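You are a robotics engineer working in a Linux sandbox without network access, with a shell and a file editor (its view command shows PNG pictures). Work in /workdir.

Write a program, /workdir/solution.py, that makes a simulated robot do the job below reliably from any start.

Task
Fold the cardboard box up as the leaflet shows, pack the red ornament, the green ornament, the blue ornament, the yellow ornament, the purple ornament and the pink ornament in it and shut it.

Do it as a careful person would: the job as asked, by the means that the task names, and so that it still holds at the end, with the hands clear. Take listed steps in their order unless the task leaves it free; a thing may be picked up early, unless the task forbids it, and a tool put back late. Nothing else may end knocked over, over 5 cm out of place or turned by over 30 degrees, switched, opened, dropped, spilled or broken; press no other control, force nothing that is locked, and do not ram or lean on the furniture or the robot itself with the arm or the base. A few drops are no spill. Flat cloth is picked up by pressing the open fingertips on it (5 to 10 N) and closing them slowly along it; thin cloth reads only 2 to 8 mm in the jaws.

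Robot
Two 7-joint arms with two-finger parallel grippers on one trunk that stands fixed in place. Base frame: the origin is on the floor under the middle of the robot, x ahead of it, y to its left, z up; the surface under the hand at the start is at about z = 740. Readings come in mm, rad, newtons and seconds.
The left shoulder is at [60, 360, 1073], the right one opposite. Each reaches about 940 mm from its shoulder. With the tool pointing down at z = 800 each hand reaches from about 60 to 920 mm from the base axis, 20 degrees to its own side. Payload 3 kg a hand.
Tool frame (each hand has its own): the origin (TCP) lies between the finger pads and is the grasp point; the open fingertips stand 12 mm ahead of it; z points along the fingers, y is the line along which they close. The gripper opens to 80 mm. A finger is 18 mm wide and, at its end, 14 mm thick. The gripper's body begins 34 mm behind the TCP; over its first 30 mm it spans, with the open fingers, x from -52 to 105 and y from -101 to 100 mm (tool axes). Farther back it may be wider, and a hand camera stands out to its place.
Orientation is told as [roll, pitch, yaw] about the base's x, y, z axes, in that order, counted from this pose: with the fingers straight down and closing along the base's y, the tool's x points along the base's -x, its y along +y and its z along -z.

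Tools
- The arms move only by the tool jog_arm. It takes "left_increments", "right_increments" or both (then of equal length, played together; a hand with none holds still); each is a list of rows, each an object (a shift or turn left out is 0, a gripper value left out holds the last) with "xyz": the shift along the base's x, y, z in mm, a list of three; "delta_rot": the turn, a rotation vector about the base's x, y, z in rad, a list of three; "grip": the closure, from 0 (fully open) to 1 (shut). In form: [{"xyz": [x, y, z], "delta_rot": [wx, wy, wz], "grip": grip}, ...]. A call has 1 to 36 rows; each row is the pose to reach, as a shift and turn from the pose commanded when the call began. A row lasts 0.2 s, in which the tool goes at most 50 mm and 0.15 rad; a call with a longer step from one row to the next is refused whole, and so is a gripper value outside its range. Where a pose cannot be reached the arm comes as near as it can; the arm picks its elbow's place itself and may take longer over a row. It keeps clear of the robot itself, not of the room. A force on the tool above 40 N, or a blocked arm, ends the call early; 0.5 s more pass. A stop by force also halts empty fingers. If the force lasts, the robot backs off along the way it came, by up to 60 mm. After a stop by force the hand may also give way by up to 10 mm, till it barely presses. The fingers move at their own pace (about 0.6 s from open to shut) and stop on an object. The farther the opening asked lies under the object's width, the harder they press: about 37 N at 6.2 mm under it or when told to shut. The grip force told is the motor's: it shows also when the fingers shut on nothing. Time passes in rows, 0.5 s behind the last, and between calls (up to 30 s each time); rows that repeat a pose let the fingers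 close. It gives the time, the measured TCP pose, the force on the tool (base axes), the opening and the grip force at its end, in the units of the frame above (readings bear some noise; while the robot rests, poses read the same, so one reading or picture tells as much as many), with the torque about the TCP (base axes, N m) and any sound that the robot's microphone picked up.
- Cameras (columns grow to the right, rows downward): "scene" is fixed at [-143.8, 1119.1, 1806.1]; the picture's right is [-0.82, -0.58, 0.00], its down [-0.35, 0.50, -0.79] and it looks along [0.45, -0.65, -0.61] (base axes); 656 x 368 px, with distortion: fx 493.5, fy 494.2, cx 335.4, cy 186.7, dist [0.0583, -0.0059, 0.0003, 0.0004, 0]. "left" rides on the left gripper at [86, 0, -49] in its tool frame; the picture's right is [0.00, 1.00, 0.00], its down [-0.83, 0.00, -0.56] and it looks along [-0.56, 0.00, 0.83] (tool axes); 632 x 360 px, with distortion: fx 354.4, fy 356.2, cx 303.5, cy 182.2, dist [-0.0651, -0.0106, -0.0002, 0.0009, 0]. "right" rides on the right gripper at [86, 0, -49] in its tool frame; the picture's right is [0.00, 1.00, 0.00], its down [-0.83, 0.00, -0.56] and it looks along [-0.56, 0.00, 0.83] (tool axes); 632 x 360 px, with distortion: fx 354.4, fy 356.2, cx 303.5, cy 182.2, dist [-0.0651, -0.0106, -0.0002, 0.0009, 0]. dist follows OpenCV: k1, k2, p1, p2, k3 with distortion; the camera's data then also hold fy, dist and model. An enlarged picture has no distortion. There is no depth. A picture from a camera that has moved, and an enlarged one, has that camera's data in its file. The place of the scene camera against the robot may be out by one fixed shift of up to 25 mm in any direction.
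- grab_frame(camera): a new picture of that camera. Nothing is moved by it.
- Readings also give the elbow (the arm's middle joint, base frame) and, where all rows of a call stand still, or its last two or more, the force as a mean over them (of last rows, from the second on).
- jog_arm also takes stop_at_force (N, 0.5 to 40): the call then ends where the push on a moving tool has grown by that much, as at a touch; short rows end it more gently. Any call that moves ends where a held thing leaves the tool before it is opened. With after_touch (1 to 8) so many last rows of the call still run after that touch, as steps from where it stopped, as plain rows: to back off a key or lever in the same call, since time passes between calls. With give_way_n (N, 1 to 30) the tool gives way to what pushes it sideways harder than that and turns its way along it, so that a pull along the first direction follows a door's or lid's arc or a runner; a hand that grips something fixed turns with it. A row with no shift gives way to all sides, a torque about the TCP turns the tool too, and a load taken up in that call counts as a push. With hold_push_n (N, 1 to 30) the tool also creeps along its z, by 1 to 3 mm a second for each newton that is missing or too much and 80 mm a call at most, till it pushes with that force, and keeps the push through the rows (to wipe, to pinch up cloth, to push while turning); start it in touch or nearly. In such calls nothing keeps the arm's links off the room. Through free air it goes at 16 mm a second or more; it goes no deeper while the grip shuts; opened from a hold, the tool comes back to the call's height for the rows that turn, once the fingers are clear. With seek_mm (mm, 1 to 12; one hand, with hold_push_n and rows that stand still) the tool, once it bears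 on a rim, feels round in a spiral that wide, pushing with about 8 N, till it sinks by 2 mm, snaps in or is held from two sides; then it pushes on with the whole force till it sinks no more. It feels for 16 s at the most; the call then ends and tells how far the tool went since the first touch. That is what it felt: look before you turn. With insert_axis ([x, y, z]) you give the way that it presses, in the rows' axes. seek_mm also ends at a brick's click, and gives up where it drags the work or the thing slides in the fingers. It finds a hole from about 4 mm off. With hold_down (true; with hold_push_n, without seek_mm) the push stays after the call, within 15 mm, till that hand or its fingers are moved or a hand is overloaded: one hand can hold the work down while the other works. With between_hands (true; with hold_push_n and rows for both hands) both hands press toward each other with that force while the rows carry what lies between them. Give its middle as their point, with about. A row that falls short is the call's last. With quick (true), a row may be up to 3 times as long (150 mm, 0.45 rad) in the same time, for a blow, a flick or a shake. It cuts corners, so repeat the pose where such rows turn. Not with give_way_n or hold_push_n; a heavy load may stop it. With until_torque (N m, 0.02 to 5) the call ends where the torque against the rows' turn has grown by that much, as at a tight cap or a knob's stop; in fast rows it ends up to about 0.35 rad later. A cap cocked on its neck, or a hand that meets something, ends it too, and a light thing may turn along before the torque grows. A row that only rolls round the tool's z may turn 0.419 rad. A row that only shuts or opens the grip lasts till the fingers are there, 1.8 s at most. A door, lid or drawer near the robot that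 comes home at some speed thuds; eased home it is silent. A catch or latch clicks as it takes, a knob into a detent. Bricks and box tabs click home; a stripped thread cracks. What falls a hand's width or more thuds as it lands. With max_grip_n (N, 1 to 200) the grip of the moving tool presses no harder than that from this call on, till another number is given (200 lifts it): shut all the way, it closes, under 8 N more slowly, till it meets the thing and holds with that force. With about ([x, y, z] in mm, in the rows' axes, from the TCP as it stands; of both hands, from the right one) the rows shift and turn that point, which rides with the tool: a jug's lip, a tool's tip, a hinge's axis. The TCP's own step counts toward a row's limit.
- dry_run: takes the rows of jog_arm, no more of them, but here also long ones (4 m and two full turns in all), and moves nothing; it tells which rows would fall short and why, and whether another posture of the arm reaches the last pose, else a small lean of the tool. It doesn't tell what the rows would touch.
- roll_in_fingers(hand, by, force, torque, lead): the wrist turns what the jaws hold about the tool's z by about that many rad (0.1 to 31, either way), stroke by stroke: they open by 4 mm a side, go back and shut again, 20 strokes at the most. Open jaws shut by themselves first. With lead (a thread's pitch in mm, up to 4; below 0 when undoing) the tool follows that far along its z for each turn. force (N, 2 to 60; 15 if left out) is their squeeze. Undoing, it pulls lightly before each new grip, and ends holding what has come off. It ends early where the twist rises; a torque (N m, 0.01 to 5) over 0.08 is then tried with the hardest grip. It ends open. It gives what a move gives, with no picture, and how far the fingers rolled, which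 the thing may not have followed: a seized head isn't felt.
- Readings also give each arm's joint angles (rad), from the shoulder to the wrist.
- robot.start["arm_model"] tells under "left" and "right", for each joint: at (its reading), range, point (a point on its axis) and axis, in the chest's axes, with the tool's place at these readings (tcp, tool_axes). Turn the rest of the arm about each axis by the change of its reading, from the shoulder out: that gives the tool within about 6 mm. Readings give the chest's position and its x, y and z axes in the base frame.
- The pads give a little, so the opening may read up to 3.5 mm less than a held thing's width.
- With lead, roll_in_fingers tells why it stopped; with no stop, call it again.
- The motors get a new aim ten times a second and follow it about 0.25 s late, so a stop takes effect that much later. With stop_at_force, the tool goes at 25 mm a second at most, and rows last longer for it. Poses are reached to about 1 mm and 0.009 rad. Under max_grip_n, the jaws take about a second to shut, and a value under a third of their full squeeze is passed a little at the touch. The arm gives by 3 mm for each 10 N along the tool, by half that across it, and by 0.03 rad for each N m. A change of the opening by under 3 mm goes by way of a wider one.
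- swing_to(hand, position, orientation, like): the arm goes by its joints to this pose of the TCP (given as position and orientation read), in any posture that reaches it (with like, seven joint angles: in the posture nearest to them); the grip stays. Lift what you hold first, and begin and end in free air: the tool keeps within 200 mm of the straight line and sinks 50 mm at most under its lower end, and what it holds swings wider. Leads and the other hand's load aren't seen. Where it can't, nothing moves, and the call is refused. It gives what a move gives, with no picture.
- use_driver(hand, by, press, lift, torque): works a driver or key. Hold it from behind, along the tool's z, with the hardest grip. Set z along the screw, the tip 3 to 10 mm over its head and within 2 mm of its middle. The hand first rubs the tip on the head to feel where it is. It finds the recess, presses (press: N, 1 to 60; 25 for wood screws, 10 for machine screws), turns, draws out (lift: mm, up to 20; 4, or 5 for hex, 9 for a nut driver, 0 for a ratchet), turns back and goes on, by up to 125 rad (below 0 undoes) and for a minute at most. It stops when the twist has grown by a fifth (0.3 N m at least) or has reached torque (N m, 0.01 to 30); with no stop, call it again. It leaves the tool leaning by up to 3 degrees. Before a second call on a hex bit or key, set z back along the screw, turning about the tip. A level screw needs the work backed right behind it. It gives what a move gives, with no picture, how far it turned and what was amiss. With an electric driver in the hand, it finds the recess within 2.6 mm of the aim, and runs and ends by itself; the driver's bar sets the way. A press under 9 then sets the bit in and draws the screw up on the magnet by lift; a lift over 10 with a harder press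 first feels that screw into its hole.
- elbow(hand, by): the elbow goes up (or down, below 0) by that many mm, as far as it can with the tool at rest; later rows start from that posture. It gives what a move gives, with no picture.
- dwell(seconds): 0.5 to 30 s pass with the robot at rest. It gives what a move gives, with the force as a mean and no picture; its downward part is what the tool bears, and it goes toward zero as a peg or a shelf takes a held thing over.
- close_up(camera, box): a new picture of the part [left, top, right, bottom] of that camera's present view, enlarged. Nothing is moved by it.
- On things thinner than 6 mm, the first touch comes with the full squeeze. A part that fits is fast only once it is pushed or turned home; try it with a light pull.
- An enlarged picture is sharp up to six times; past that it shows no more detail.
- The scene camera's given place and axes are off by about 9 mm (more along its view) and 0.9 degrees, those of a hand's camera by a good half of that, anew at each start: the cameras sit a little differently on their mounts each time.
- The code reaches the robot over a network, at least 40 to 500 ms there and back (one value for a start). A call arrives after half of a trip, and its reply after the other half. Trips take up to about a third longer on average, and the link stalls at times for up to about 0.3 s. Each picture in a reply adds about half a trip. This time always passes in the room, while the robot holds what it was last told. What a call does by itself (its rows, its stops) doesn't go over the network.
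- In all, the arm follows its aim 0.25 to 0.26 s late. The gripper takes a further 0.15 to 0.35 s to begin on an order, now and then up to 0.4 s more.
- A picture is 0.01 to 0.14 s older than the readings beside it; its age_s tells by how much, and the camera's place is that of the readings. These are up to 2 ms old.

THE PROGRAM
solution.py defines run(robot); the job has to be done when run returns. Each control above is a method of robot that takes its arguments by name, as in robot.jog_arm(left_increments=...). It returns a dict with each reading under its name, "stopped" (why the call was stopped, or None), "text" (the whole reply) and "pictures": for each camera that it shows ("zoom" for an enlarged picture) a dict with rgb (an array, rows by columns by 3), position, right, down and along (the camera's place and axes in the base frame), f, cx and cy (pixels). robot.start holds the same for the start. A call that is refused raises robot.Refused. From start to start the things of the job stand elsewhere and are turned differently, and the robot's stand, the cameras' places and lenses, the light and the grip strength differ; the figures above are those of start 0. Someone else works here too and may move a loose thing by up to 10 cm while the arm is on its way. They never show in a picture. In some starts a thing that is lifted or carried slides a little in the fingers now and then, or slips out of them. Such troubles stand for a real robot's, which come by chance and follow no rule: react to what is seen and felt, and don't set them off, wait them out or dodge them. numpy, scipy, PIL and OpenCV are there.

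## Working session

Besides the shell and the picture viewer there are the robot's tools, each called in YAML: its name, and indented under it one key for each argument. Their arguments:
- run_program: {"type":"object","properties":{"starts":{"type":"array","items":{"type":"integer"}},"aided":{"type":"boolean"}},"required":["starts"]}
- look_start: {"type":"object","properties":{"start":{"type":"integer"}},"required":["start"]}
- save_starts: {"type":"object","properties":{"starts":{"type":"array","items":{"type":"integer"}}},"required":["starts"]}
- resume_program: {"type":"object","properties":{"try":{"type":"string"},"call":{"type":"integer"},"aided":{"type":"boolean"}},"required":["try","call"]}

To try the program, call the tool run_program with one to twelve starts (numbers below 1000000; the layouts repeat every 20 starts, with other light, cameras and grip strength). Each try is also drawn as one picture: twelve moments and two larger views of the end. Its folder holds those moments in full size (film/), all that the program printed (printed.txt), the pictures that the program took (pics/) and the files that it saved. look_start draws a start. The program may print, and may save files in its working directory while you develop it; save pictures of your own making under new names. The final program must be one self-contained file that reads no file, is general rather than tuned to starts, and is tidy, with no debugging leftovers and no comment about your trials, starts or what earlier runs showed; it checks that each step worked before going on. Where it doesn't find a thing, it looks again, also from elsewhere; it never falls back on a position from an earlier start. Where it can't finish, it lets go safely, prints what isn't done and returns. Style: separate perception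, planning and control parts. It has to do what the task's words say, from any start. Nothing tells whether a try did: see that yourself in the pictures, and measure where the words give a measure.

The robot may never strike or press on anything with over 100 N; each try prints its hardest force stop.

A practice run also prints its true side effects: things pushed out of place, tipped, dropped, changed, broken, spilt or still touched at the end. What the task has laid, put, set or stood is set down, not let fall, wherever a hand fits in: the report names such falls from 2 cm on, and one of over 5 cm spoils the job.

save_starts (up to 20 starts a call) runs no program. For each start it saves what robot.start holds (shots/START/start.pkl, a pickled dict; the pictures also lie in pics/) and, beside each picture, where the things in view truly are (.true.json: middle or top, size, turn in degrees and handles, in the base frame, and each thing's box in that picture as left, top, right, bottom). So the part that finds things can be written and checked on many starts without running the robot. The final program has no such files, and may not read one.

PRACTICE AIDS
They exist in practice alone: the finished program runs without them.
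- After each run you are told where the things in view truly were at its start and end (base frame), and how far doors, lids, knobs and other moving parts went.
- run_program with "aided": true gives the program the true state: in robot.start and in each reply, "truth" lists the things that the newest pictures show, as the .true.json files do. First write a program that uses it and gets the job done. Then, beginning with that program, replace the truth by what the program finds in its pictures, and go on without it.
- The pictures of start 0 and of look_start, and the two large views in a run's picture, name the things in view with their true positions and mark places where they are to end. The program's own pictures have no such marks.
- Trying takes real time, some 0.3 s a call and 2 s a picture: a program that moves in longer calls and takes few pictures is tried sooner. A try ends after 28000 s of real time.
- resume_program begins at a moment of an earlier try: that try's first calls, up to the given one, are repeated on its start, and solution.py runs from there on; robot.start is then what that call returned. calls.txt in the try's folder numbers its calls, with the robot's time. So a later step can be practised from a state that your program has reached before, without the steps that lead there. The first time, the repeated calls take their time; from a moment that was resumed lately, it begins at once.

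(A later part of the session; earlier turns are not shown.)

run_program:
  starts: [2]
  aided: true

```text
start 2: the program ran to its end; ended at 9 s after 9 calls; force stops 0; side effects: none; picture: runs/002_start2/film.png
truly, at the start (base frame, mm): cardboard box middle [386.0, 134.0, 741.0], turned -72.0 degrees; red ornament middle [334.0, -52.0, 754.0], turned -90.0 degrees; cardboard box inside top [388.0, 135.0, 743.0], turned -72.0 degrees; green ornament middle [334.0, -128.0, 754.0], turned -73.0 degrees; blue ornament middle [410.0, -52.0, 754.0], turned -56.0 degrees; yellow ornament middle [410.0, -128.0, 754.0], turned -39.0 degrees; purple ornament middle [486.0, -52.0, 754.0], turned -22.0 degrees; pink ornament middle [486.0, -128.0, 754.0], turned -5.0 degrees; folded red t-shirt middle [613.0, -272.0, 770.0], turned -89.0 degrees; folded red t-shirt middle [607.0, -268.0, 750.0], turned -91.0 degrees; cardboard box lid middle [550.0, 187.0, 741.0], turned to 0.0 degrees (shut 90.0, open 0.0); cardboard box right lid wing middle [582.0, 96.0, 741.0], turned to 0.0 degrees (shut 90.0, open 0.0); cardboard box back wall middle [470.0, 162.0, 741.0], turned to -0.0 degrees (shut 90.0, open 0.0); blue t-shirt middle [377.0, -310.0, 766.0]; cardboard box right back ear middle [502.0, 61.0, 741.0], turned to 0.0 degrees (shut 90.0, open 0.0); cardboard box lid flap middle [625.0, 211.0, 741.0], turned to 0.0 degrees (shut 90.0, open 0.0)
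truly, at the end (base frame, mm): cardboard box middle [386.0, 134.0, 741.0], turned -72.0 degrees; red ornament middle [334.0, -52.0, 754.0], turned -90.0 degrees; cardboard box inside top [388.0, 135.0, 743.0], turned -72.0 degrees; green ornament middle [334.0, -128.0, 754.0], turned -73.0 degrees; blue ornament middle [410.0, -52.0, 754.0], turned -56.0 degrees; yellow ornament middle [410.0, -128.0, 754.0], turned -39.0 degrees; purple ornament middle [486.0, -52.0, 754.0], turned -22.0 degrees; pink ornament middle [486.0, -128.0, 754.0], turned -5.0 degrees; folded red t-shirt middle [613.0, -272.0, 770.0], turned -89.0 degrees; folded red t-shirt middle [607.0, -268.0, 750.0], turned -91.0 degrees; blue t-shirt middle [377.0, -310.0, 766.0]; grey tray middle [368.0, -310.0, 760.0], turned 90.0 degrees; cardboard box back wall middle [470.0, 162.0, 741.0], turned to -0.0 degrees (shut 90.0, open 0.0); cardboard box lid middle [550.0, 187.0, 741.0], turned to 0.0 degrees (shut 90.0, open 0.0); cardboard box right back ear middle [502.0, 61.0, 741.0], turned to 0.0 degrees (shut 90.0, open 0.0); cardboard box right lid wing middle [582.0, 96.0, 741.0], turned to 0.0 degrees (shut 90.0, open 0.0)
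truly, parts that move: cardboard box lid turns from 90 (shut) to 0 (open) degrees: 0 at the start, 0 to 0 on the way, 0 at the end; cardboard box right lid wing turns from 90 (shut) to 0 (open) degrees: 0 at the start, 0 to 0 on the way, 0 at the end; cardboard box back wall turns from 90 (shut) to 0 (open) degrees: -0 at the start, -0 to -0 on the way, -0 at the end; cardboard box right back ear turns from 90 (shut) to 0 (open) degrees: 0 at the start, 0 to 0 on the way, 0 at the end; cardboard box lid flap turns from 90 (shut) to 0 (open) degrees: 0 at the start, 0 to 0 on the way, 0 at the end; cardboard box left back ear turns from 90 (shut) to 0 (open) degrees: 0 at the start, 0 to 0 on the way, 0 at the end; cardboard box left side turns from 90 (shut) to 0 (open) degrees: 0 at the start, 0 to 0 on the way, 0 at the end
0], "size": [173.0, 138.0, 3.0], "yaw": -72.0, "tilt": 0, "foot_top_z": [740.0, 743.0]}, {"name": "red ornament", "centre": [334.0, -52.0, 754.0], "size": [42.0, 42.0, 16.0], "yaw": -90.0, "tilt": 0, "foot_top_z": [746.0, 762.0]}, {"name": "cardboard box inside", "top": [388.0, 135.0, 743.0], "size": [146.0, 101.0], "yaw": -72.0}, {"name": "green ornament", "centre": [334.0, -128.0, 754.0], "size": [42.0, 42.0, 16.0], "yaw": -73.0, "tilt": 0, "foot_top_z": [746.0, 762.0]}, {"name": "blue ornament", "centre": [410.0, -52.0, 754.0], "size": [42.0, 42.0, 16.0], "yaw": -56.0, "tilt": 0, "foot_top_z": [746.0, 762.0]}, {"name": "yellow ornament", "centre": [410.0, -128.0, 754.0], "size": [42.0, 42.0, 16.0], "yaw": -39.0, "tilt": 0, "foot_top_z": [746.0, 762.0]}, {"name": "purple ornament", "centre": [486.0, -52.0, 754.0], "size": [42.0, 42.0, 16.0], "yaw": -22.0, "tilt": 0, "foot_top_z": [746.0, 762.0]}, {"name": "pink ornament", "centre": [486.0, -128.0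, 754.0], "size": [42.0, 42.0, 16.0], "yaw": -5.0, "tilt": 0, "foot_top_z": [746.0, 762.0]}, {"name": "folded red t-shirt", "centre": [613.0, -272.0, 770.0], "size": [180.0, 199.0, 20.0], "yaw": -89.0, "tilt": 0, "foot_top_z": [760.0, 781.0]}, {"name": "folded red t-shirt", "centre": [607.0, -268.0, 750.0], "size": [180.0, 199.0, 20.0], "yaw": -91.0, "tilt": 0, "foot_top_z": [737.0, 762.0]}, {"name": "blue t-shirt", "centre": [377.0, -310.0, 766.0], "corners": [[392.0, -415.0, 758.0], [465.0, -350.0, 754.0], [367.0, -204.0, 758.0], [271.0, -287.0, 756.0]], "top_z": 804.0}, {"name": "grey tray", "centre": [368.0, -310.0, 760.0], "size": [245.0, 228.0, 40.0], "yaw": 90.0, "tilt": 0, "foot_top_z": [740.0, 780.0]}, {"name": "cardboard box back wall", "centre": [470.0, 162.0, 741.0], "moves": "turns", "axis": [0.31, -0.95, 0.0], "pivot": [452.0, 156.0, 741.0], "now": -0.0, "shut_open": [90.0, 0.0]}, {"name": "cardboard box lid", "centre": [550.0, 187.0, 741.0], "moves": "turns", "axis": [0.31, -0.95, 0.0], "pivot": [489.0, 167.0, 741.0], "now": 0.0, "shut_open": [90.0, 0.0]}, {"name": "cardboard box right back ear", "centre": [502.0, 61.0, 741.0], "handles": [[516.0, 69.0, 741.0]], "moves": "turns", "axis": [0.31, -0.95, 0.0], "pivot": [481.0, 53.0, 741.0], "now": 0.0, "shut_open": [90.0, 0.0]}, {"name": "cardboard box right lid wing", "centre": [582.0, 96.0, 741.0], "handles": [[592.0, 90.0, 741.0]], "moves": "turns", "axis": [-0.95, -0.31, 0.0], "pivot": [575.0, 109.0, 741.0], "now": 0.0, "shut_open": [90.0, 0.0]}]
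```

```bash
cd /workdir; ls -R runs/002_start2; cat runs/002_start2/calls.txt; head -c 6000 runs/002_start2/printed.txt | tail -c 3500
```

```text
runs/002_start2:
calls.txt
film
film.png
pics
printed.txt
solution.py

runs/002_start2/film:
00_0s.png
01_0s.png
02_0s.png
03_8s.png
04_8s.png
05_8s.png
06_8s.png
07_8s.png
08_8s.png
09_9s.png
10_9s.png
11_9s.png

runs/002_start2/pics:
000_left.json
000_left.png
000_right.json
000_right.png
000_scene.json
000_scene.png
002_left.json
002_left.png
003_zoom.json
003_zoom.png
004_zoom.json
004_zoom.png
005_zoom.json
005_zoom.png
006_zoom.json
006_zoom.png
009_left.json
009_left.png
010_zoom.json
010_zoom.png
1 2.5 s jog_arm
2 2.8 s grab_frame
3 3.2 s close_up
4 3.7 s close_up
5 4.2 s close_up
6 4.6 s close_up
7 8.2 s jog_arm
8 8.5 s grab_frame
9 8.9 s close_up
0, 214.0, 741.0]], "moves": "turns", "axis": [0.31, -0.95, 0.0], "pivot": [611.0, 207.0, 741.0], "now": 0.0, "shut_open": [90.0, 0.0]}]
clock: 2.5
left_position: [428.9, 149.8, 1150.6]
left_orientation: [0.007, -1.199, -0.002]
left_wrist_force: [0.4, 1.0, 0.2]
left_wrist_torque: [0.02, 0.03, -0.02]
left_opening: 80.1
left_grasp_force: 0.0
left_joint angles: [-0.248, -1.018, 0.744, 2.934, -0.642, -0.087, 1.281]
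left_elbow: [-153.6, 247.8, 1290.4]
right_position: [598.1, -344.2, 978.9]
right_orientation: [0.0, -0.001, 0.0]
right_wrist_force: [0.4, -0.1, -0.5]
right_wrist_torque: [0.02, -0.01, -0.01]
right_opening: 80.1
right_grasp_force: 0.0
right_joint angles: [0.042, 0.086, -0.012, 2.217, 0.002, 0.84, 0.03]
right_elbow: [169.8, -358.1, 1381.1]
left joints allow a turn about the tool's z of: [5.585, -2.269]
chest position: [0.1, 0.1, 1073.0]
chest axes: [[1.0, 0.0, -0.0002], [0.0, 1.0, -0.0001], [0.0002, 0.0001, 1.0]]
['stopped', 'text', 'clock', 'left_position', 'left_orientation', 'left_wrist_force', 'left_wrist_torque', 'left_opening', 'left_grasp_force', 'left_joint angles', 'left_elbow', 'right_position', 'right_orientation', 'right_wrist_force', 'right_wrist_torque', 'right_opening', 'right_grasp_force', 'right_joint angles', 'right_elbow', "left joints allow a turn about the tool's z of", 'chest position', 'chest axes', 'truth', 'pictures'] []
taken
clock: 8.2
left_position: [500.9, 140.3, 1081.1]
left_orientation: [-0.009, 0.497, -0.005]
left_wrist_force: [-0.7, 0.0, -0.3]
left_wrist_torque: [0.02, -0.05, 0.03]
left_opening: 80.1
left_grasp_force: 0.1
left_joint angles: [0.421, 0.117, -0.04, 1.859, 0.188, 1.632, 0.344]
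left_elbow: [169.1, 314.7, 1377.1]
right_position: [597.6, -344.1, 979.4]
right_orientation: [0.0, -0.002, 0.0]
right_wrist_force: [-0.4, -0.7, 0.3]
right_wrist_torque: [-0.01, 0.0, 0.01]
right_opening: 80.1
right_grasp_force: 0.1
right_joint angles: [0.042, 0.084, -0.012, 2.217, 0.002, 0.84, 0.03]
right_elbow: [169.8, -358.1, 1381.1]
left joints allow a turn about the tool's z of: [4.014, -1.745]
chest position: [-0.4, 0.2, 1073.0]
chest axes: [[1.0, -0.0001, 0.0003], [0.0001, 1.0, -0.0001], [-0.0003, 0.0001, 1.0]]
['stopped', 'text', 'clock', 'left_position', 'left_orientation', 'left_wrist_force', 'left_wrist_torque', 'left_opening', 'left_grasp_force', 'left_joint angles', 'left_elbow', 'right_position', 'right_orientation', 'right_wrist_force', 'right_wrist_torque', 'right_opening', 'right_grasp_force', 'right_joint angles', 'right_elbow', "left joints allow a turn about the tool's z of", 'chest position', 'chest axes', 'truth', 'pictures'] []
[{"name": "cardboard box", "centre": [386.0, 134.0, 741.0], "size": [173.0, 138.0, 3.0], "yaw": -72.0, "tilt": 0, "foot_top_z": [740.0, 743.0]}, {"name": "red ornament", "centre": [334.0, -52.0, 754.0], "size": [42.0, 42.0, 16.0], "yaw": -90.0, "tilt": 0, "foot_top_z": [746.0, 762.0]}, {"name": "cardboard box inside", "top": [388.0, 135.0, 743.0], "size": [146.0, 101.0], "yaw": -72.0}, {"name": "green ornament", "centre": [334.0, -128.0, 754.0], "size": [42.0, 42.0, 16.0], "yaw": -73.0, "tilt": 0, "foot_top_z": [746.0, 762.0]}, {"name": "blue ornament", "centre": [410.0, -52.0, 754.0], "size": [42.0, 42.0, 16.0], "yaw": -56.0, "tilt": 0, "foot_top_z": [746.0, 762.0]}, {"name": "yellow ornament", "centre": [410.0, -128.0, 754.0], "size": [42.0, 42.0, 16.0], "yaw": -39.0, "tilt": 0, "foot_top_z": [746.0, 762.0]}, {"name": "purple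 ornament", "centre": [486.0, -52.0, 754.0],
```

View /workdir/runs/002_start2/film.png

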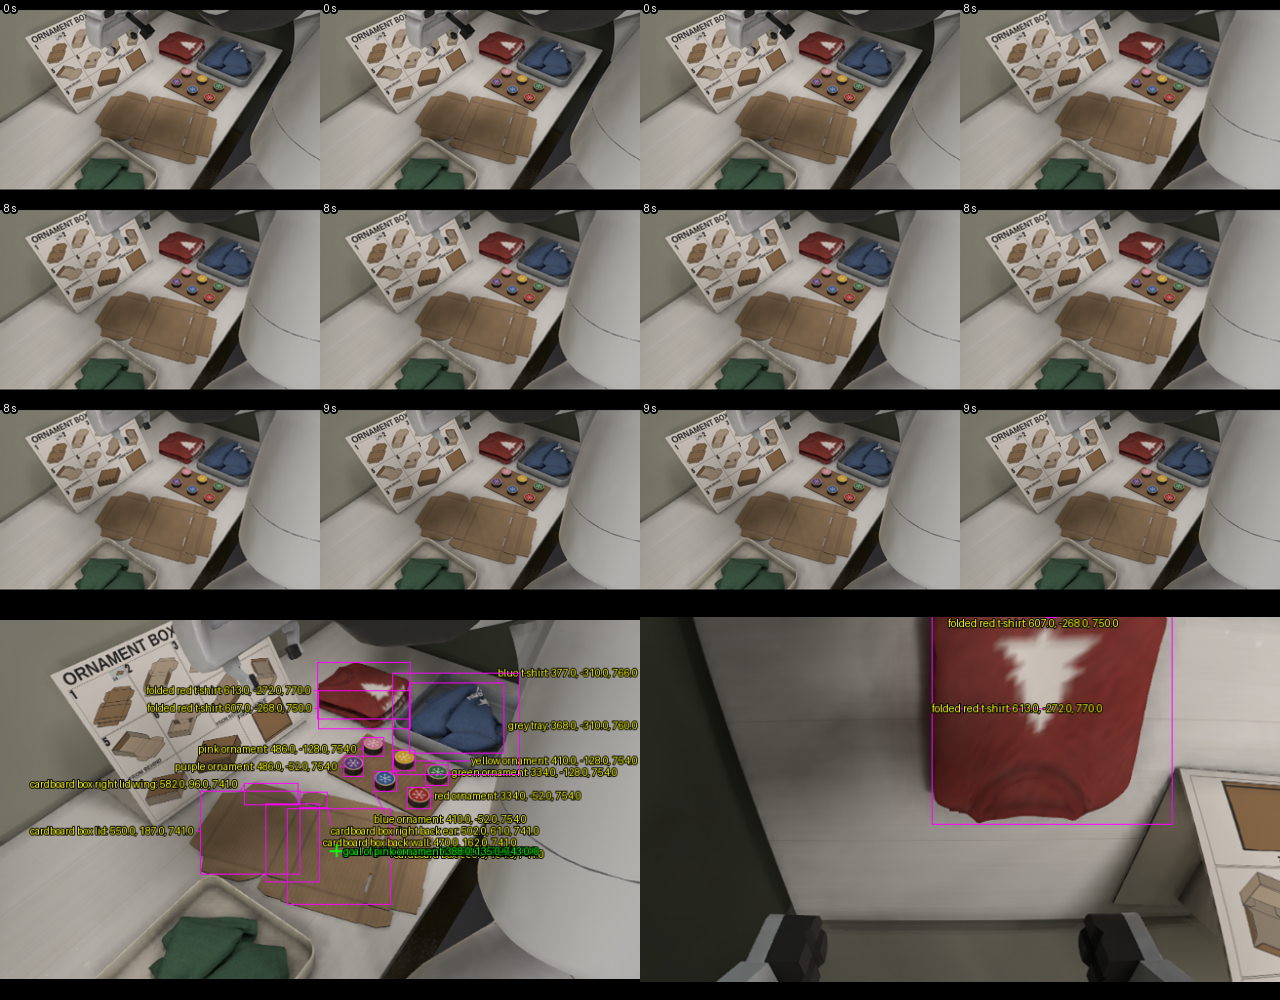

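View /workdir/runs/002_start2/pics/010_zoom.png

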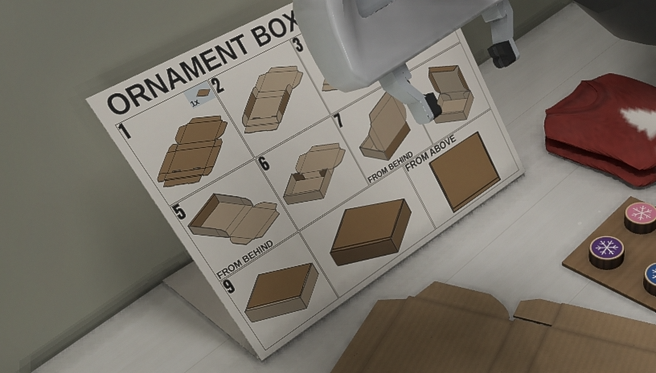

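View /workdir/runs/002_start2/pics/009_left.png

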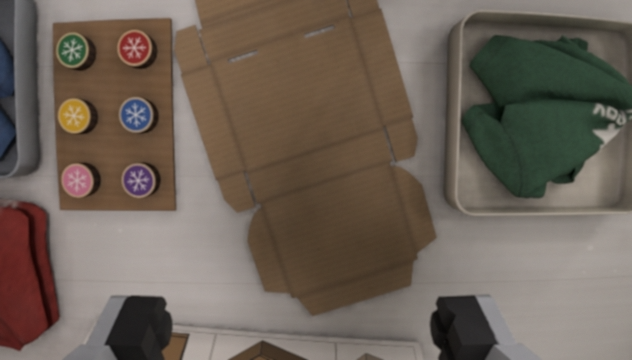

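```bash
cd /workdir; cat > solution.py <<'EOF'
import numpy as np, json
from PIL import Image
from scipy.spatial.transform import Rotation as Rot
def run(robot):
    s=robot.start
    def go(hand,p,rv=(0,0,0)):
        cur=np.array(last[0][hand+'_position']); d=np.array(p)-cur
        n=int(max(np.linalg.norm(d)/45,np.linalg.norm(rv)/0.14))+1
        rows=[{'xyz':list(d*(i+1)/n),'delta_rot':list(np.array(rv)*(i+1)/n)} for i in range(n)]
        r=robot.jog_arm(**{hand+'_increments':rows}); last[0]=r
    last=[s]
    T={}
    def note(r):
        for t in r.get('truth') or []: T[t['name']]=t
    go('left',[500,100,1080],(0,-0.25,0))
    r=robot.grab_frame(camera='left'); note(r)
    for y in (60,140,220):
      for x in (120,240,360):
        robot.close_up(camera='left',box=[x,y,x+160,y+90])
    go('left',[480,150,1100],(0,0.25+0.597,0))
    r=robot.grab_frame(camera='left'); note(r)
    for y in (0,90,180,270):
      for x in (150,300):
        note(robot.close_up(camera='left',box=[x,y,x+160,y+90]))
    go('left',[400,130,1100])
    r=robot.grab_frame(camera='left'); note(r)
    for y in (0,90,180,270):
      for x in (150,300):
        note(robot.close_up(camera='left',box=[x,y,x+160,y+90]))
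    json.dump(T,open('truth.json','w'))
EOF
```

```text
(no output)
```

run_program:
  starts: [2]
  aided: true

```text
start 2: the program ran to its end; ended at 18 s after 31 calls; force stops 0; side effects: none; picture: runs/003_start2/film.png
truly, at the start (base frame, mm): cardboard box middle [386.0, 134.0, 741.0], turned -72.0 degrees; red ornament middle [334.0, -52.0, 754.0], turned -90.0 degrees; cardboard box inside top [388.0, 135.0, 743.0], turned -72.0 degrees; green ornament middle [334.0, -128.0, 754.0], turned -73.0 degrees; blue ornament middle [410.0, -52.0, 754.0], turned -56.0 degrees; yellow ornament middle [410.0, -128.0, 754.0], turned -39.0 degrees; purple ornament middle [486.0, -52.0, 754.0], turned -22.0 degrees; pink ornament middle [486.0, -128.0, 754.0], turned -5.0 degrees; folded red t-shirt middle [613.0, -272.0, 770.0], turned -89.0 degrees; folded red t-shirt middle [607.0, -268.0, 750.0], turned -91.0 degrees; cardboard box lid middle [550.0, 187.0, 741.0], turned to 0.0 degrees (shut 90.0, open 0.0); cardboard box right lid wing middle [582.0, 96.0, 741.0], turned to 0.0 degrees (shut 90.0, open 0.0); cardboard box back wall middle [470.0, 162.0, 741.0], turned to -0.0 degrees (shut 90.0, open 0.0); blue t-shirt middle [377.0, -310.0, 766.0]; cardboard box right back ear middle [502.0, 61.0, 741.0], turned to 0.0 degrees (shut 90.0, open 0.0); cardboard box lid flap middle [625.0, 211.0, 741.0], turned to 0.0 degrees (shut 90.0, open 0.0)
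truly, at the end (base frame, mm): cardboard box middle [386.0, 134.0, 741.0], turned -72.0 degrees; red ornament middle [334.0, -52.0, 754.0], turned -90.0 degrees; cardboard box inside top [388.0, 135.0, 743.0], turned -72.0 degrees; green ornament middle [334.0, -128.0, 754.0], turned -73.0 degrees; blue ornament middle [410.0, -52.0, 754.0], turned -56.0 degrees; yellow ornament middle [410.0, -128.0, 754.0], turned -39.0 degrees; purple ornament middle [486.0, -52.0, 754.0], turned -22.0 degrees; pink ornament middle [486.0, -128.0, 754.0], turned -5.0 degrees; folded red t-shirt middle [613.0, -272.0, 770.0], turned -89.0 degrees; folded red t-shirt middle [607.0, -268.0, 750.0], turned -91.0 degrees; blue t-shirt middle [377.0, -310.0, 766.0]; grey tray middle [368.0, -310.0, 760.0], turned 90.0 degrees; cardboard box back wall middle [470.0, 162.0, 741.0], turned to -0.0 degrees (shut 90.0, open 0.0); cardboard box right side middle [418.0, 33.0, 741.0], turned to 0.0 degrees (shut 90.0, open 0.0); cardboard box front wall middle [301.0, 107.0, 741.0], turned to -0.0 degrees (shut 90.0, open 0.0); cardboard box left side middle [354.0, 235.0, 741.0], turned to 0.0 degrees (shut 90.0, open 0.0)
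truly, parts that move: cardboard box lid turns from 90 (shut) to 0 (open) degrees: 0 at the start, 0 to 0 on the way, 0 at the end; cardboard box right lid wing turns from 90 (shut) to 0 (open) degrees: 0 at the start, 0 to 0 on the way, 0 at the end; cardboard box back wall turns from 90 (shut) to 0 (open) degrees: -0 at the start, -0 to -0 on the way, -0 at the end; cardboard box right back ear turns from 90 (shut) to 0 (open) degrees: 0 at the start, 0 to 0 on the way, 0 at the end; cardboard box lid flap turns from 90 (shut) to 0 (open) degrees: 0 at the start, 0 to 0 on the way, 0 at the end; cardboard box right side turns from 90 (shut) to 0 (open) degrees: 0 at the start, 0 to 0 on the way, 0 at the end; cardboard box front wall turns from 90 (shut) to 0 (open) degrees: -0 at the start, -0 to -0 on the way, -0 at the end; cardboard box left side turns from 90 (shut) to 0 (open) degrees: 0 at the start, 0 to 0 on the way, 0 at the end
```

```bash
cd /workdir; ls runs/003_start2/pics | grep png | tr '\n' ' '; cat runs/003_start2/pics/003_zoom.json; python3 -c "
from PIL import Image
import glob
fs=sorted(glob.glob('runs/003_start2/pics/*zoom.png'))
ims=[Image.open(f) for f in fs]
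w,h=ims[0].size;print(w,h)
im=Image.new('RGB',(w*3,h*3))
for i in range(9):
    x=i%3;y=i//3
    im.paste(ims[i],(int(x*w*120/160),int(y*h*80/90)))
im.crop((0,0,int(w*2.5),int(h*2.77))).rotate(180).save('m.png')
"
```

```text
000_left.png 000_right.png 000_scene.png 002_left.png 003_zoom.png 004_zoom.png 005_zoom.png 006_zoom.png 007_zoom.png 008_zoom.png 009_zoom.png 010_zoom.png 012_zoom.png 014_left.png 015_zoom.png 016_zoom.png 017_zoom.png 018_zoom.png 019_zoom.png 021_zoom.png 022_zoom.png 023_zoom.png 025_left.png 026_zoom.png 027_zoom.png 028_zoom.png 029_zoom.png 030_zoom.png 032_zoom.png 033_zoom.png 034_zoom.png {"position": [404.5, 100.8, 1104.9], "right": [0.0027, 1.0, 0.0004], "down": [0.6608, -0.0021, 0.7505], "along": [0.7505, -0.0018, -0.6608], "f": 1351.9, "cx": 721.6, "cy": 478.5, "age_s": 0.023}632 357
```

View /workdir/m.png

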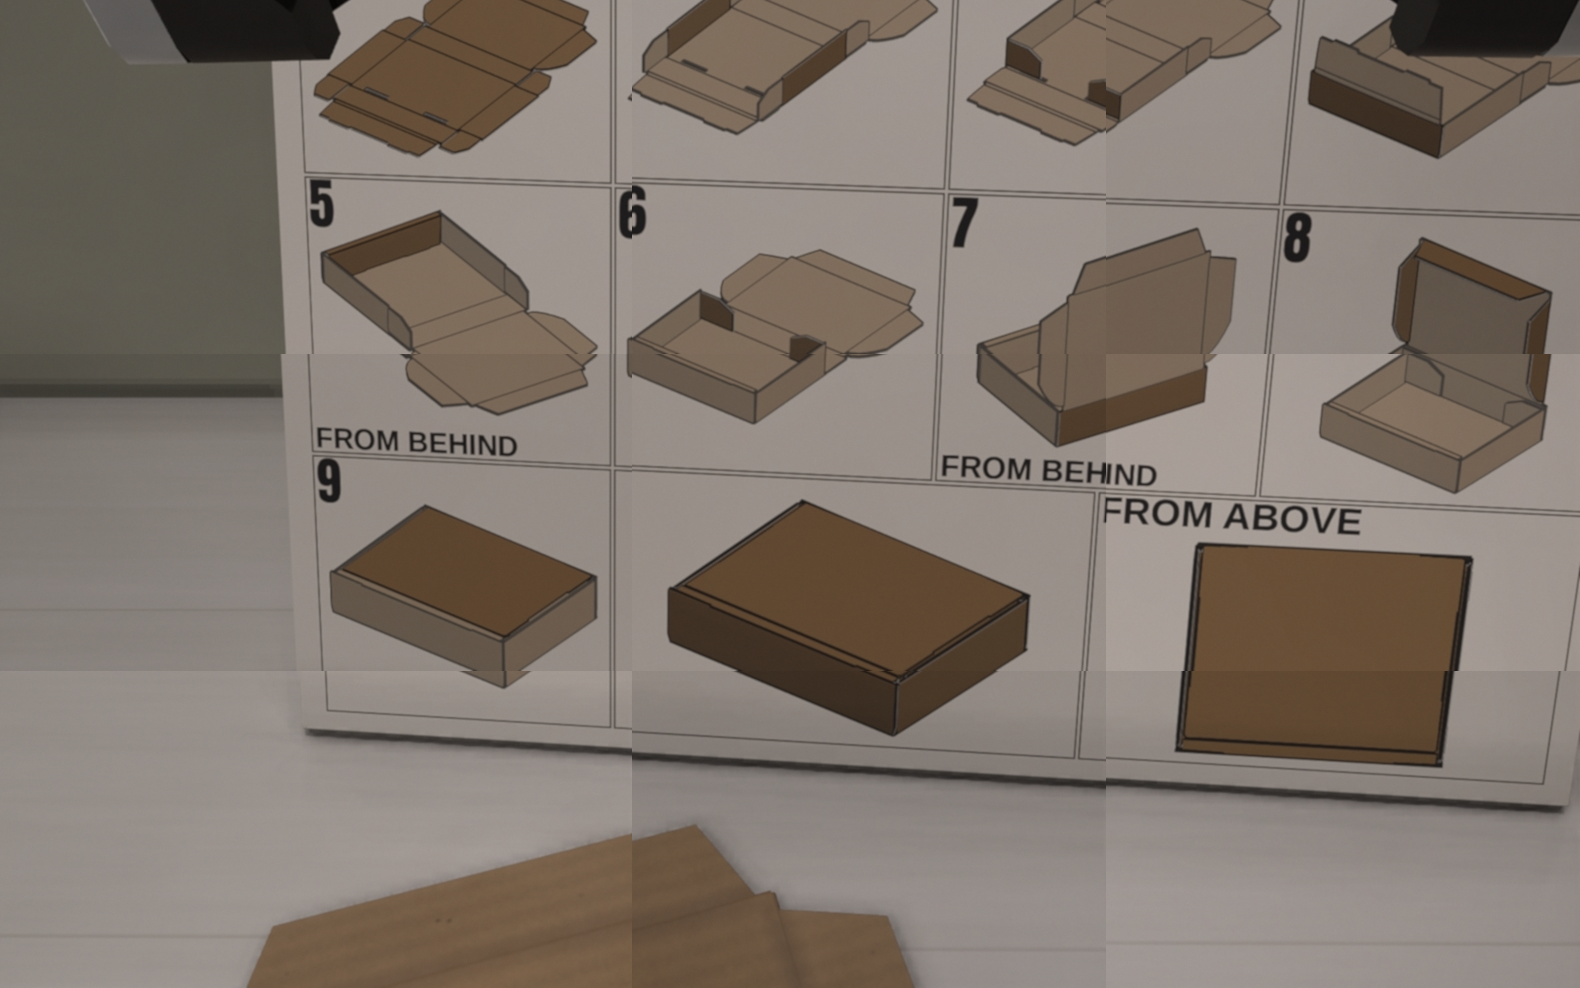

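```bash
cd /workdir; cat > ortho.py <<'EOF'
import numpy as np, json, cv2, glob
from PIL import Image
def load(f):
    c=json.load(open(f.replace('.png','.json'))); c['rgb']=np.array(Image.open(f).convert('RGB')); return c
def proj(c,P):
    d=P-np.array(c['position']); z=d@np.array(c['along']); x=d@np.array(c['right'])/z; y=d@np.array(c['down'])/z
    if 'dist' in c:
        k1,k2,p1,p2,k3=c['dist']; r2=x*x+y*y; g=1+k1*r2+k2*r2*r2
        x,y=x*g+2*p1*x*y+p2*(r2+2*x*x), y*g+p1*(r2+2*y*y)+2*p2*x*y
    return np.stack([x*c['f']+c['cx'],y*c.get('fy',c['f'])+c['cy']],-1)
EOF
python3 - <<'EOF'
from ortho import *
T=json.load(open('runs/003_start2/truth.json')) if glob.glob('runs/003_start2/truth.json') else json.load(open(glob.glob('**/truth.json',recursive=True)[0]))
a=np.radians(18); R=np.array([[np.cos(a),-np.sin(a),0],[np.sin(a),np.cos(a),0],[0,0,1]]); o=np.array([386,134,740.])
for k,t in T.items():
    if 'pivot' in t: print(k,(np.array(t['centre'])-o)@R,(np.array(t['pivot'])-o)@R,[(np.array(h)-o)@R for h in t.get('handles',[])])
S=3
u=np.arange(290,-180,-1/S); v=np.arange(150,-150,-1/S)
U,V=np.meshgrid(u,v,indexing='ij')
P=np.stack([U,V,U*0+3],-1)@R.T+o
out=np.zeros(U.shape+(3,),np.uint8)
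fs=sorted(glob.glob('runs/003_start2/pics/*zoom.png'))
for f in ['runs/003_start2/pics/014_left.png','runs/003_start2/pics/025_left.png']+fs[17:]:
    c=load(f); px=proj(c,P).astype(np.float32); h,w=c['rgb'].shape[:2]
    m=(px[...,0]>0)&(px[...,0]<w-1)&(px[...,1]>0)&(px[...,1]<h-1)
    im=cv2.remap(c['rgb'],px[...,0],px[...,1],cv2.INTER_LINEAR); out[m]=im[m]
out=np.clip(out*1.5,0,255).astype(np.uint8).copy()
for x in range(-160,290,20):
    r=int((290-x)*S); cv2.line(out,(0,r),(12,r),(255,0,0),1); cv2.putText(out,str(x),(14,r+4),0,0.4,(255,0,0))
for y in range(-140,150,20):
    r=int((150-y)*S); cv2.line(out,(r,0),(r,12),(255,0,0),1); cv2.putText(out,str(y),(r-10,24),0,0.4,(255,0,0))
Image.fromarray(out).save('m.png')
EOF
```

```text
cardboard box right back ear [  87.7643153  -105.27309704    1.        ] [  65.3199925  -106.39219229    1.        ] [array([ 103.55124248, -101.99088283,    1.        ])]
cardboard box back wall [88.54122321  0.67215493  1.        ] [69.56810395  0.52812173  1.        ] []
cardboard box right lid wing [174.66443141 -96.70747852   1.        ] [172.02425672 -82.18062484   1.        ] [array([ 182.3208946 , -105.50398756,    1.        ])]
cardboard box lid [172.35116937  -0.27279171   1.        ] [108.15638199  -0.44388538   1.        ] []
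cardboard box right side [  -0.77690791 -105.94525197    1.        ] [ -0.61192412 -86.02107619   1.        ] []
cardboard box front wall [-89.18326273   0.58791858   1.        ] [-69.25908696   0.42293479   1.        ] []
cardboard box left side [  0.77690791 105.94525197   1.        ] [ 0.92094111 86.97213271  1.        ] []
```

View /workdir/m.png

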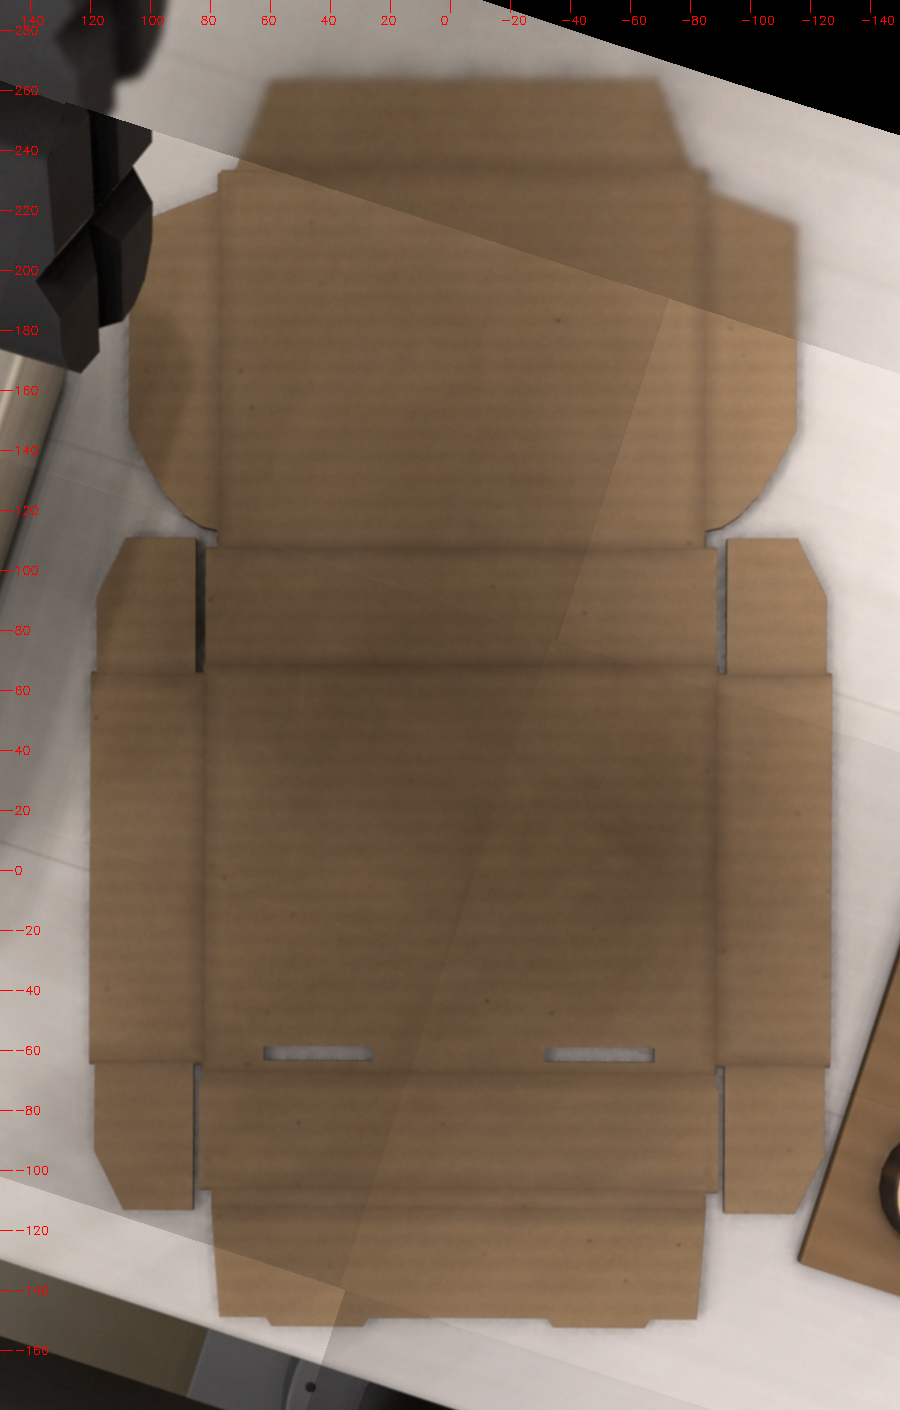

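```bash
mkdir -p /workdir/dev; cd /workdir; cat > dev/lib.py <<'EOF'
import json, math, pickle
import numpy as np, cv2
from PIL import Image
from scipy.spatial.transform import Rotation as Rot, Slerp
np.set_printoptions(precision=1, suppress=True, linewidth=200)
R0 = np.diag([-1., 1., -1.])
HANDS = ('left', 'right')
def V(*a): return np.array(a, float)
def unit(v): v = np.asarray(v, float); return v / np.linalg.norm(v)
def rot(axis, deg):
    ax = {'x': V(1,0,0), 'y': V(0,1,0), 'z': V(0,0,1)}[axis] if isinstance(axis, str) else unit(axis)
    return Rot.from_rotvec(ax * math.radians(deg)).as_matrix()
CAM_P = V(86, 0, -49)
CAM_R = np.array([[0,1,0],[-0.8268,0,-0.5625],[-0.5625,0,0.8268]]).T
def look_pose(eye, target, down):
    a = unit(np.array(target) - eye); r = unit(np.cross(down, a)); d = np.cross(a, r)
    R = np.stack([r, d, a], 1) @ CAM_R.T
    return np.array(eye) - R @ CAM_P, R
class Bot:
    def __init__(s, robot):
        s.r = robot; s.last = robot.start; s.cmd = {}; s.grip = {}; s.truth = {}; s.n = 0
        s.note(robot.start)
        for h in HANDS:
            s.sync(h); s.grip[h] = float(np.clip(1 - s.last[h + '_opening'] / 80, 0, 1))
    def note(s, r):
        if 'left_position' in r: s.last = r
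        for t in r.get('truth') or []: s.truth[t['name']] = t
        return r
    def pose(s, h):
        return V(*s.last[h + '_position']), Rot.from_euler('xyz', s.last[h + '_orientation']).as_matrix() @ R0
    def force(s, h): return V(*s.last[h + '_wrist_force'])
    def sync(s, h): s.cmd[h] = s.pose(h)
    def play(s, paths, step=45., turn=0.14, hold=0, **kw):
        """paths: hand -> list of (p, R, grip); equal lengths."""
        rows = {h: [] for h in paths}; prev = {h: (*s.cmd[h], s.grip[h]) for h in paths}
        for i in range(len(next(iter(paths.values())))):
            nxt = {}
            for h in paths:
                w = list(paths[h][i]) + [None] * 2
                nxt[h] = tuple(prev[h][k] if w[k] is None else w[k] for k in range(3))
            n = 1
            for h in paths:
                n = max(n, math.ceil(np.linalg.norm(nxt[h][0] - prev[h][0]) / step), math.ceil(Rot.from_matrix(nxt[h][1] @ prev[h][1].T).magnitude() / turn))
            for h in paths:
                rv = Rot.from_matrix(nxt[h][1] @ prev[h][1].T).as_rotvec()
                for k in range(1, n + 1):
                    rows[h].append((prev[h][0] + (nxt[h][0] - prev[h][0]) * k / n, Rot.from_rotvec(rv * k / n).as_matrix() @ prev[h][1], nxt[h][2]))
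            prev = nxt
        for h in paths: rows[h] += [rows[h][-1]] * hold
        N = len(next(iter(rows.values())))
        for a in range(0, N, 36):
            args = {}
            for h in paths:
                p0, Q0 = s.cmd[h]
                args[h + '_increments'] = [{'xyz': (p - p0).tolist(), 'delta_rot': Rot.from_matrix(Q @ Q0.T).as_rotvec().tolist(), 'grip': float(g)} for p, Q, g in rows[h][a:a + 36]]
            r = s.note(s.r.jog_arm(**args, **kw)); s.n += 1
            for h in paths:
                p, Q, g = rows[h][a:a + 36][-1]; s.cmd[h] = (p, Q); s.grip[h] = g
            txt = [l for l in r['text'].split('\n') if not l.startswith(('left_', 'right_', 'chest', 'clock', 'left joints', 'right joints'))]
            if txt: print('  #', s.n, ' | '.join(txt)[:300])
            if r['stopped']:
                for h in paths: s.sync(h)
                return r
        return r
    def go(s, h, p=None, R=None, g=None, **kw): return s.play({h: [(p, R, g)]}, **kw)
    def pic(s, cam, box=None):
        s.n += 1
        r = s.note(s.r.grab_frame(camera=cam) if box is None else s.r.close_up(camera=cam, box=[int(b) for b in box]))
        return r['pictures']['zoom' if box is not None else cam]
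def proj(c, P):
    d = np.asarray(P) - c['position']; z = d @ c['along']; x = d @ c['right'] / z; y = d @ c['down'] / z
    if 'dist' in c:
        k1, k2, p1, p2, k3 = c['dist']; r2 = x*x + y*y; g = 1 + k1*r2 + k2*r2*r2
        x, y = x*g + 2*p1*x*y + p2*(r2 + 2*x*x), y*g + p1*(r2 + 2*y*y) + 2*p2*x*y
    return np.stack([x*c['f'] + c['cx'], y*c.get('fy', c['f']) + c['cy']], -1)
def sheet(ims, name, cols=3):
    h = max(i.shape[0] for i in ims); w = max(i.shape[1] for i in ims); n = -(-len(ims) // cols)
    o = np.zeros((h * n, w * min(cols, len(ims)), 3), np.uint8)
    for k, i in enumerate(ims): o[k // cols * h:k // cols * h + i.shape[0], k % cols * w:k % cols * w + i.shape[1]] = i
    Image.fromarray(o).save(name)
EOF
cat > mk <<'EOF'
#!/bin/bash
cd /workdir; cat dev/lib.py "$@" > solution.py; python3 -m py_compile solution.py
EOF
chmod +x mk
cat > dev/e1.py <<'EOF'
def run(robot):
    b=Bot(robot); ims=[]
    P=V(480,120,960)
    p,R=look_pose(V(480,-130,955),P-V(0,0,5),V(0,0,1))
    print(p,R)
    b.play({'left':[(P,rot('z',90)@R0,0.5)],'right':[(p,R,0)]})
    for yaw,g in ((90,0.5),(0,0.5),(-90,1)):
        b.go('left',P,rot('z',yaw)@R0,g,hold=4)
        c=b.pic('right'); ims.append(c['rgb'][::-1,::-1]); x,y=proj(c,P)
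        z=b.pic('right',[x-70,y-30,x+70,y+50]); im=z['rgb'].copy()
        for d in range(-40,41,10):
            for e in (-12,0,10,20,34):
                q=proj(z,b.pose('left')[0]+V(d,0,e)); cv2.circle(im,(int(q[0]),int(q[1])),1,(255,0,0),-1)
        ims.append(im[::-1,::-1])
    sheet(ims,'s.png',2)
EOF
./mk dev/e1.py
```

```text
(no output)
```

run_program:
  starts: [0]
  aided: true

```text
start 0: the program ran to its end; ended at 13 s after 10 calls; force stops 0; side effects: none; picture: runs/004_start0/film.png
truly, at the start (base frame, mm): cardboard box middle [513.0, 139.0, 741.0], turned -89.0 degrees; red ornament middle [434.0, -52.0, 754.0], turned -90.0 degrees; cardboard box inside top [515.0, 139.0, 743.0], turned -89.0 degrees; green ornament middle [434.0, -128.0, 754.0], turned -73.0 degrees; blue ornament middle [510.0, -52.0, 754.0], turned -56.0 degrees; yellow ornament middle [510.0, -128.0, 754.0], turned -39.0 degrees; purple ornament middle [586.0, -52.0, 754.0], turned -22.0 degrees; pink ornament middle [586.0, -128.0, 754.0], turned -5.0 degrees; cardboard box left side middle [512.0, 245.0, 741.0], turned to 0.0 degrees (shut 90.0, open 0.0); cardboard box left front ear middle [422.0, 244.0, 741.0], turned to 0.0 degrees (shut 90.0, open 0.0); cardboard box left back ear middle [600.0, 246.0, 741.0], turned to 0.0 degrees (shut 90.0, open 0.0); blue t-shirt middle [477.0, -310.0, 766.0]; cardboard box front wall middle [424.0, 138.0, 741.0], turned to -0.0 degrees (shut 90.0, open 0.0); cardboard box back wall middle [602.0, 140.0, 741.0], turned to -0.0 degrees (shut 90.0, open 0.0); cardboard box wall top middle [402.0, 138.0, 741.0], turned to -0.0 degrees (shut 90.0, open 0.0); folded red t-shirt middle [713.0,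 -272.0, 770.0], turned -89.0 degrees
truly, at the end (base frame, mm): cardboard box middle [513.0, 139.0, 741.0], turned -89.0 degrees; red ornament middle [434.0, -52.0, 754.0], turned -90.0 degrees; cardboard box inside top [515.0, 139.0, 743.0], turned -89.0 degrees; green ornament middle [434.0, -128.0, 754.0], turned -73.0 degrees; blue ornament middle [510.0, -52.0, 754.0], turned -56.0 degrees; yellow ornament middle [510.0, -128.0, 754.0], turned -39.0 degrees; purple ornament middle [586.0, -52.0, 754.0], turned -22.0 degrees; pink ornament middle [586.0, -128.0, 754.0], turned -5.0 degrees; cardboard box front wall middle [424.0, 138.0, 741.0], turned to -0.0 degrees (shut 90.0, open 0.0); cardboard box wall top middle [402.0, 138.0, 741.0], turned to -0.0 degrees (shut 90.0, open 0.0); cardboard box right side middle [514.0, 33.0, 741.0], turned to 0.0 degrees (shut 90.0, open 0.0); cardboard box inner wall middle [379.0, 138.0, 741.0], turned to 0.0 degrees (shut 90.0, open 0.0); cardboard box right front ear middle [424.0, 32.0, 741.0], turned to 0.0 degrees (shut 90.0, open 0.0); cardboard box back wall middle [602.0, 140.0, 741.0], turned to -0.0 degrees (shut 90.0, open 0.0); cardboard box left side middle [512.0, 245.0, 741.0], turned to 0.0 degrees (shut 90.0, open 0.0); cardboard box left front ear middle [422.0, 244.0, 741.0], turned to 0.0 degrees (shut 90.0, open 0.0)
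truly, parts that move: cardboard box left side turns from 90 (shut) to 0 (open) degrees: 0 at the start, 0 to 0 on the way, 0 at the end; cardboard box left front ear turns from 90 (shut) to 0 (open) degrees: 0 at the start, 0 to 0 on the way, 0 at the end; cardboard box left back ear turns from 90 (shut) to 0 (open) degrees: 0 at the start, 0 to 0 on the way, 0 at the end; cardboard box front wall turns from 90 (shut) to 0 (open) degrees: -0 at the start, -0 to -0 on the way, -0 at the end; cardboard box back wall turns from 90 (shut) to 0 (open) degrees: -0 at the start, -0 to -0 on the way, -0 at the end; cardboard box wall top turns from 90 (shut) to 0 (open) degrees: -0 at the start, -0 to -0 on the way, -0 at the end; cardboard box right side turns from 90 (shut) to 0 (open) degrees: 0 at the start, 0 to 0 on the way, 0 at the end; cardboard box inner wall turns from 90 (shut) to 0 (open) degrees: 0 at the start, 0 to 0 on the way, 0 at the end
[480.  -41.1 998.5] [[ 0.  -1.   0. ]
 [-0.6  0.   0.8]
 [-0.8  0.  -0.6]]
```

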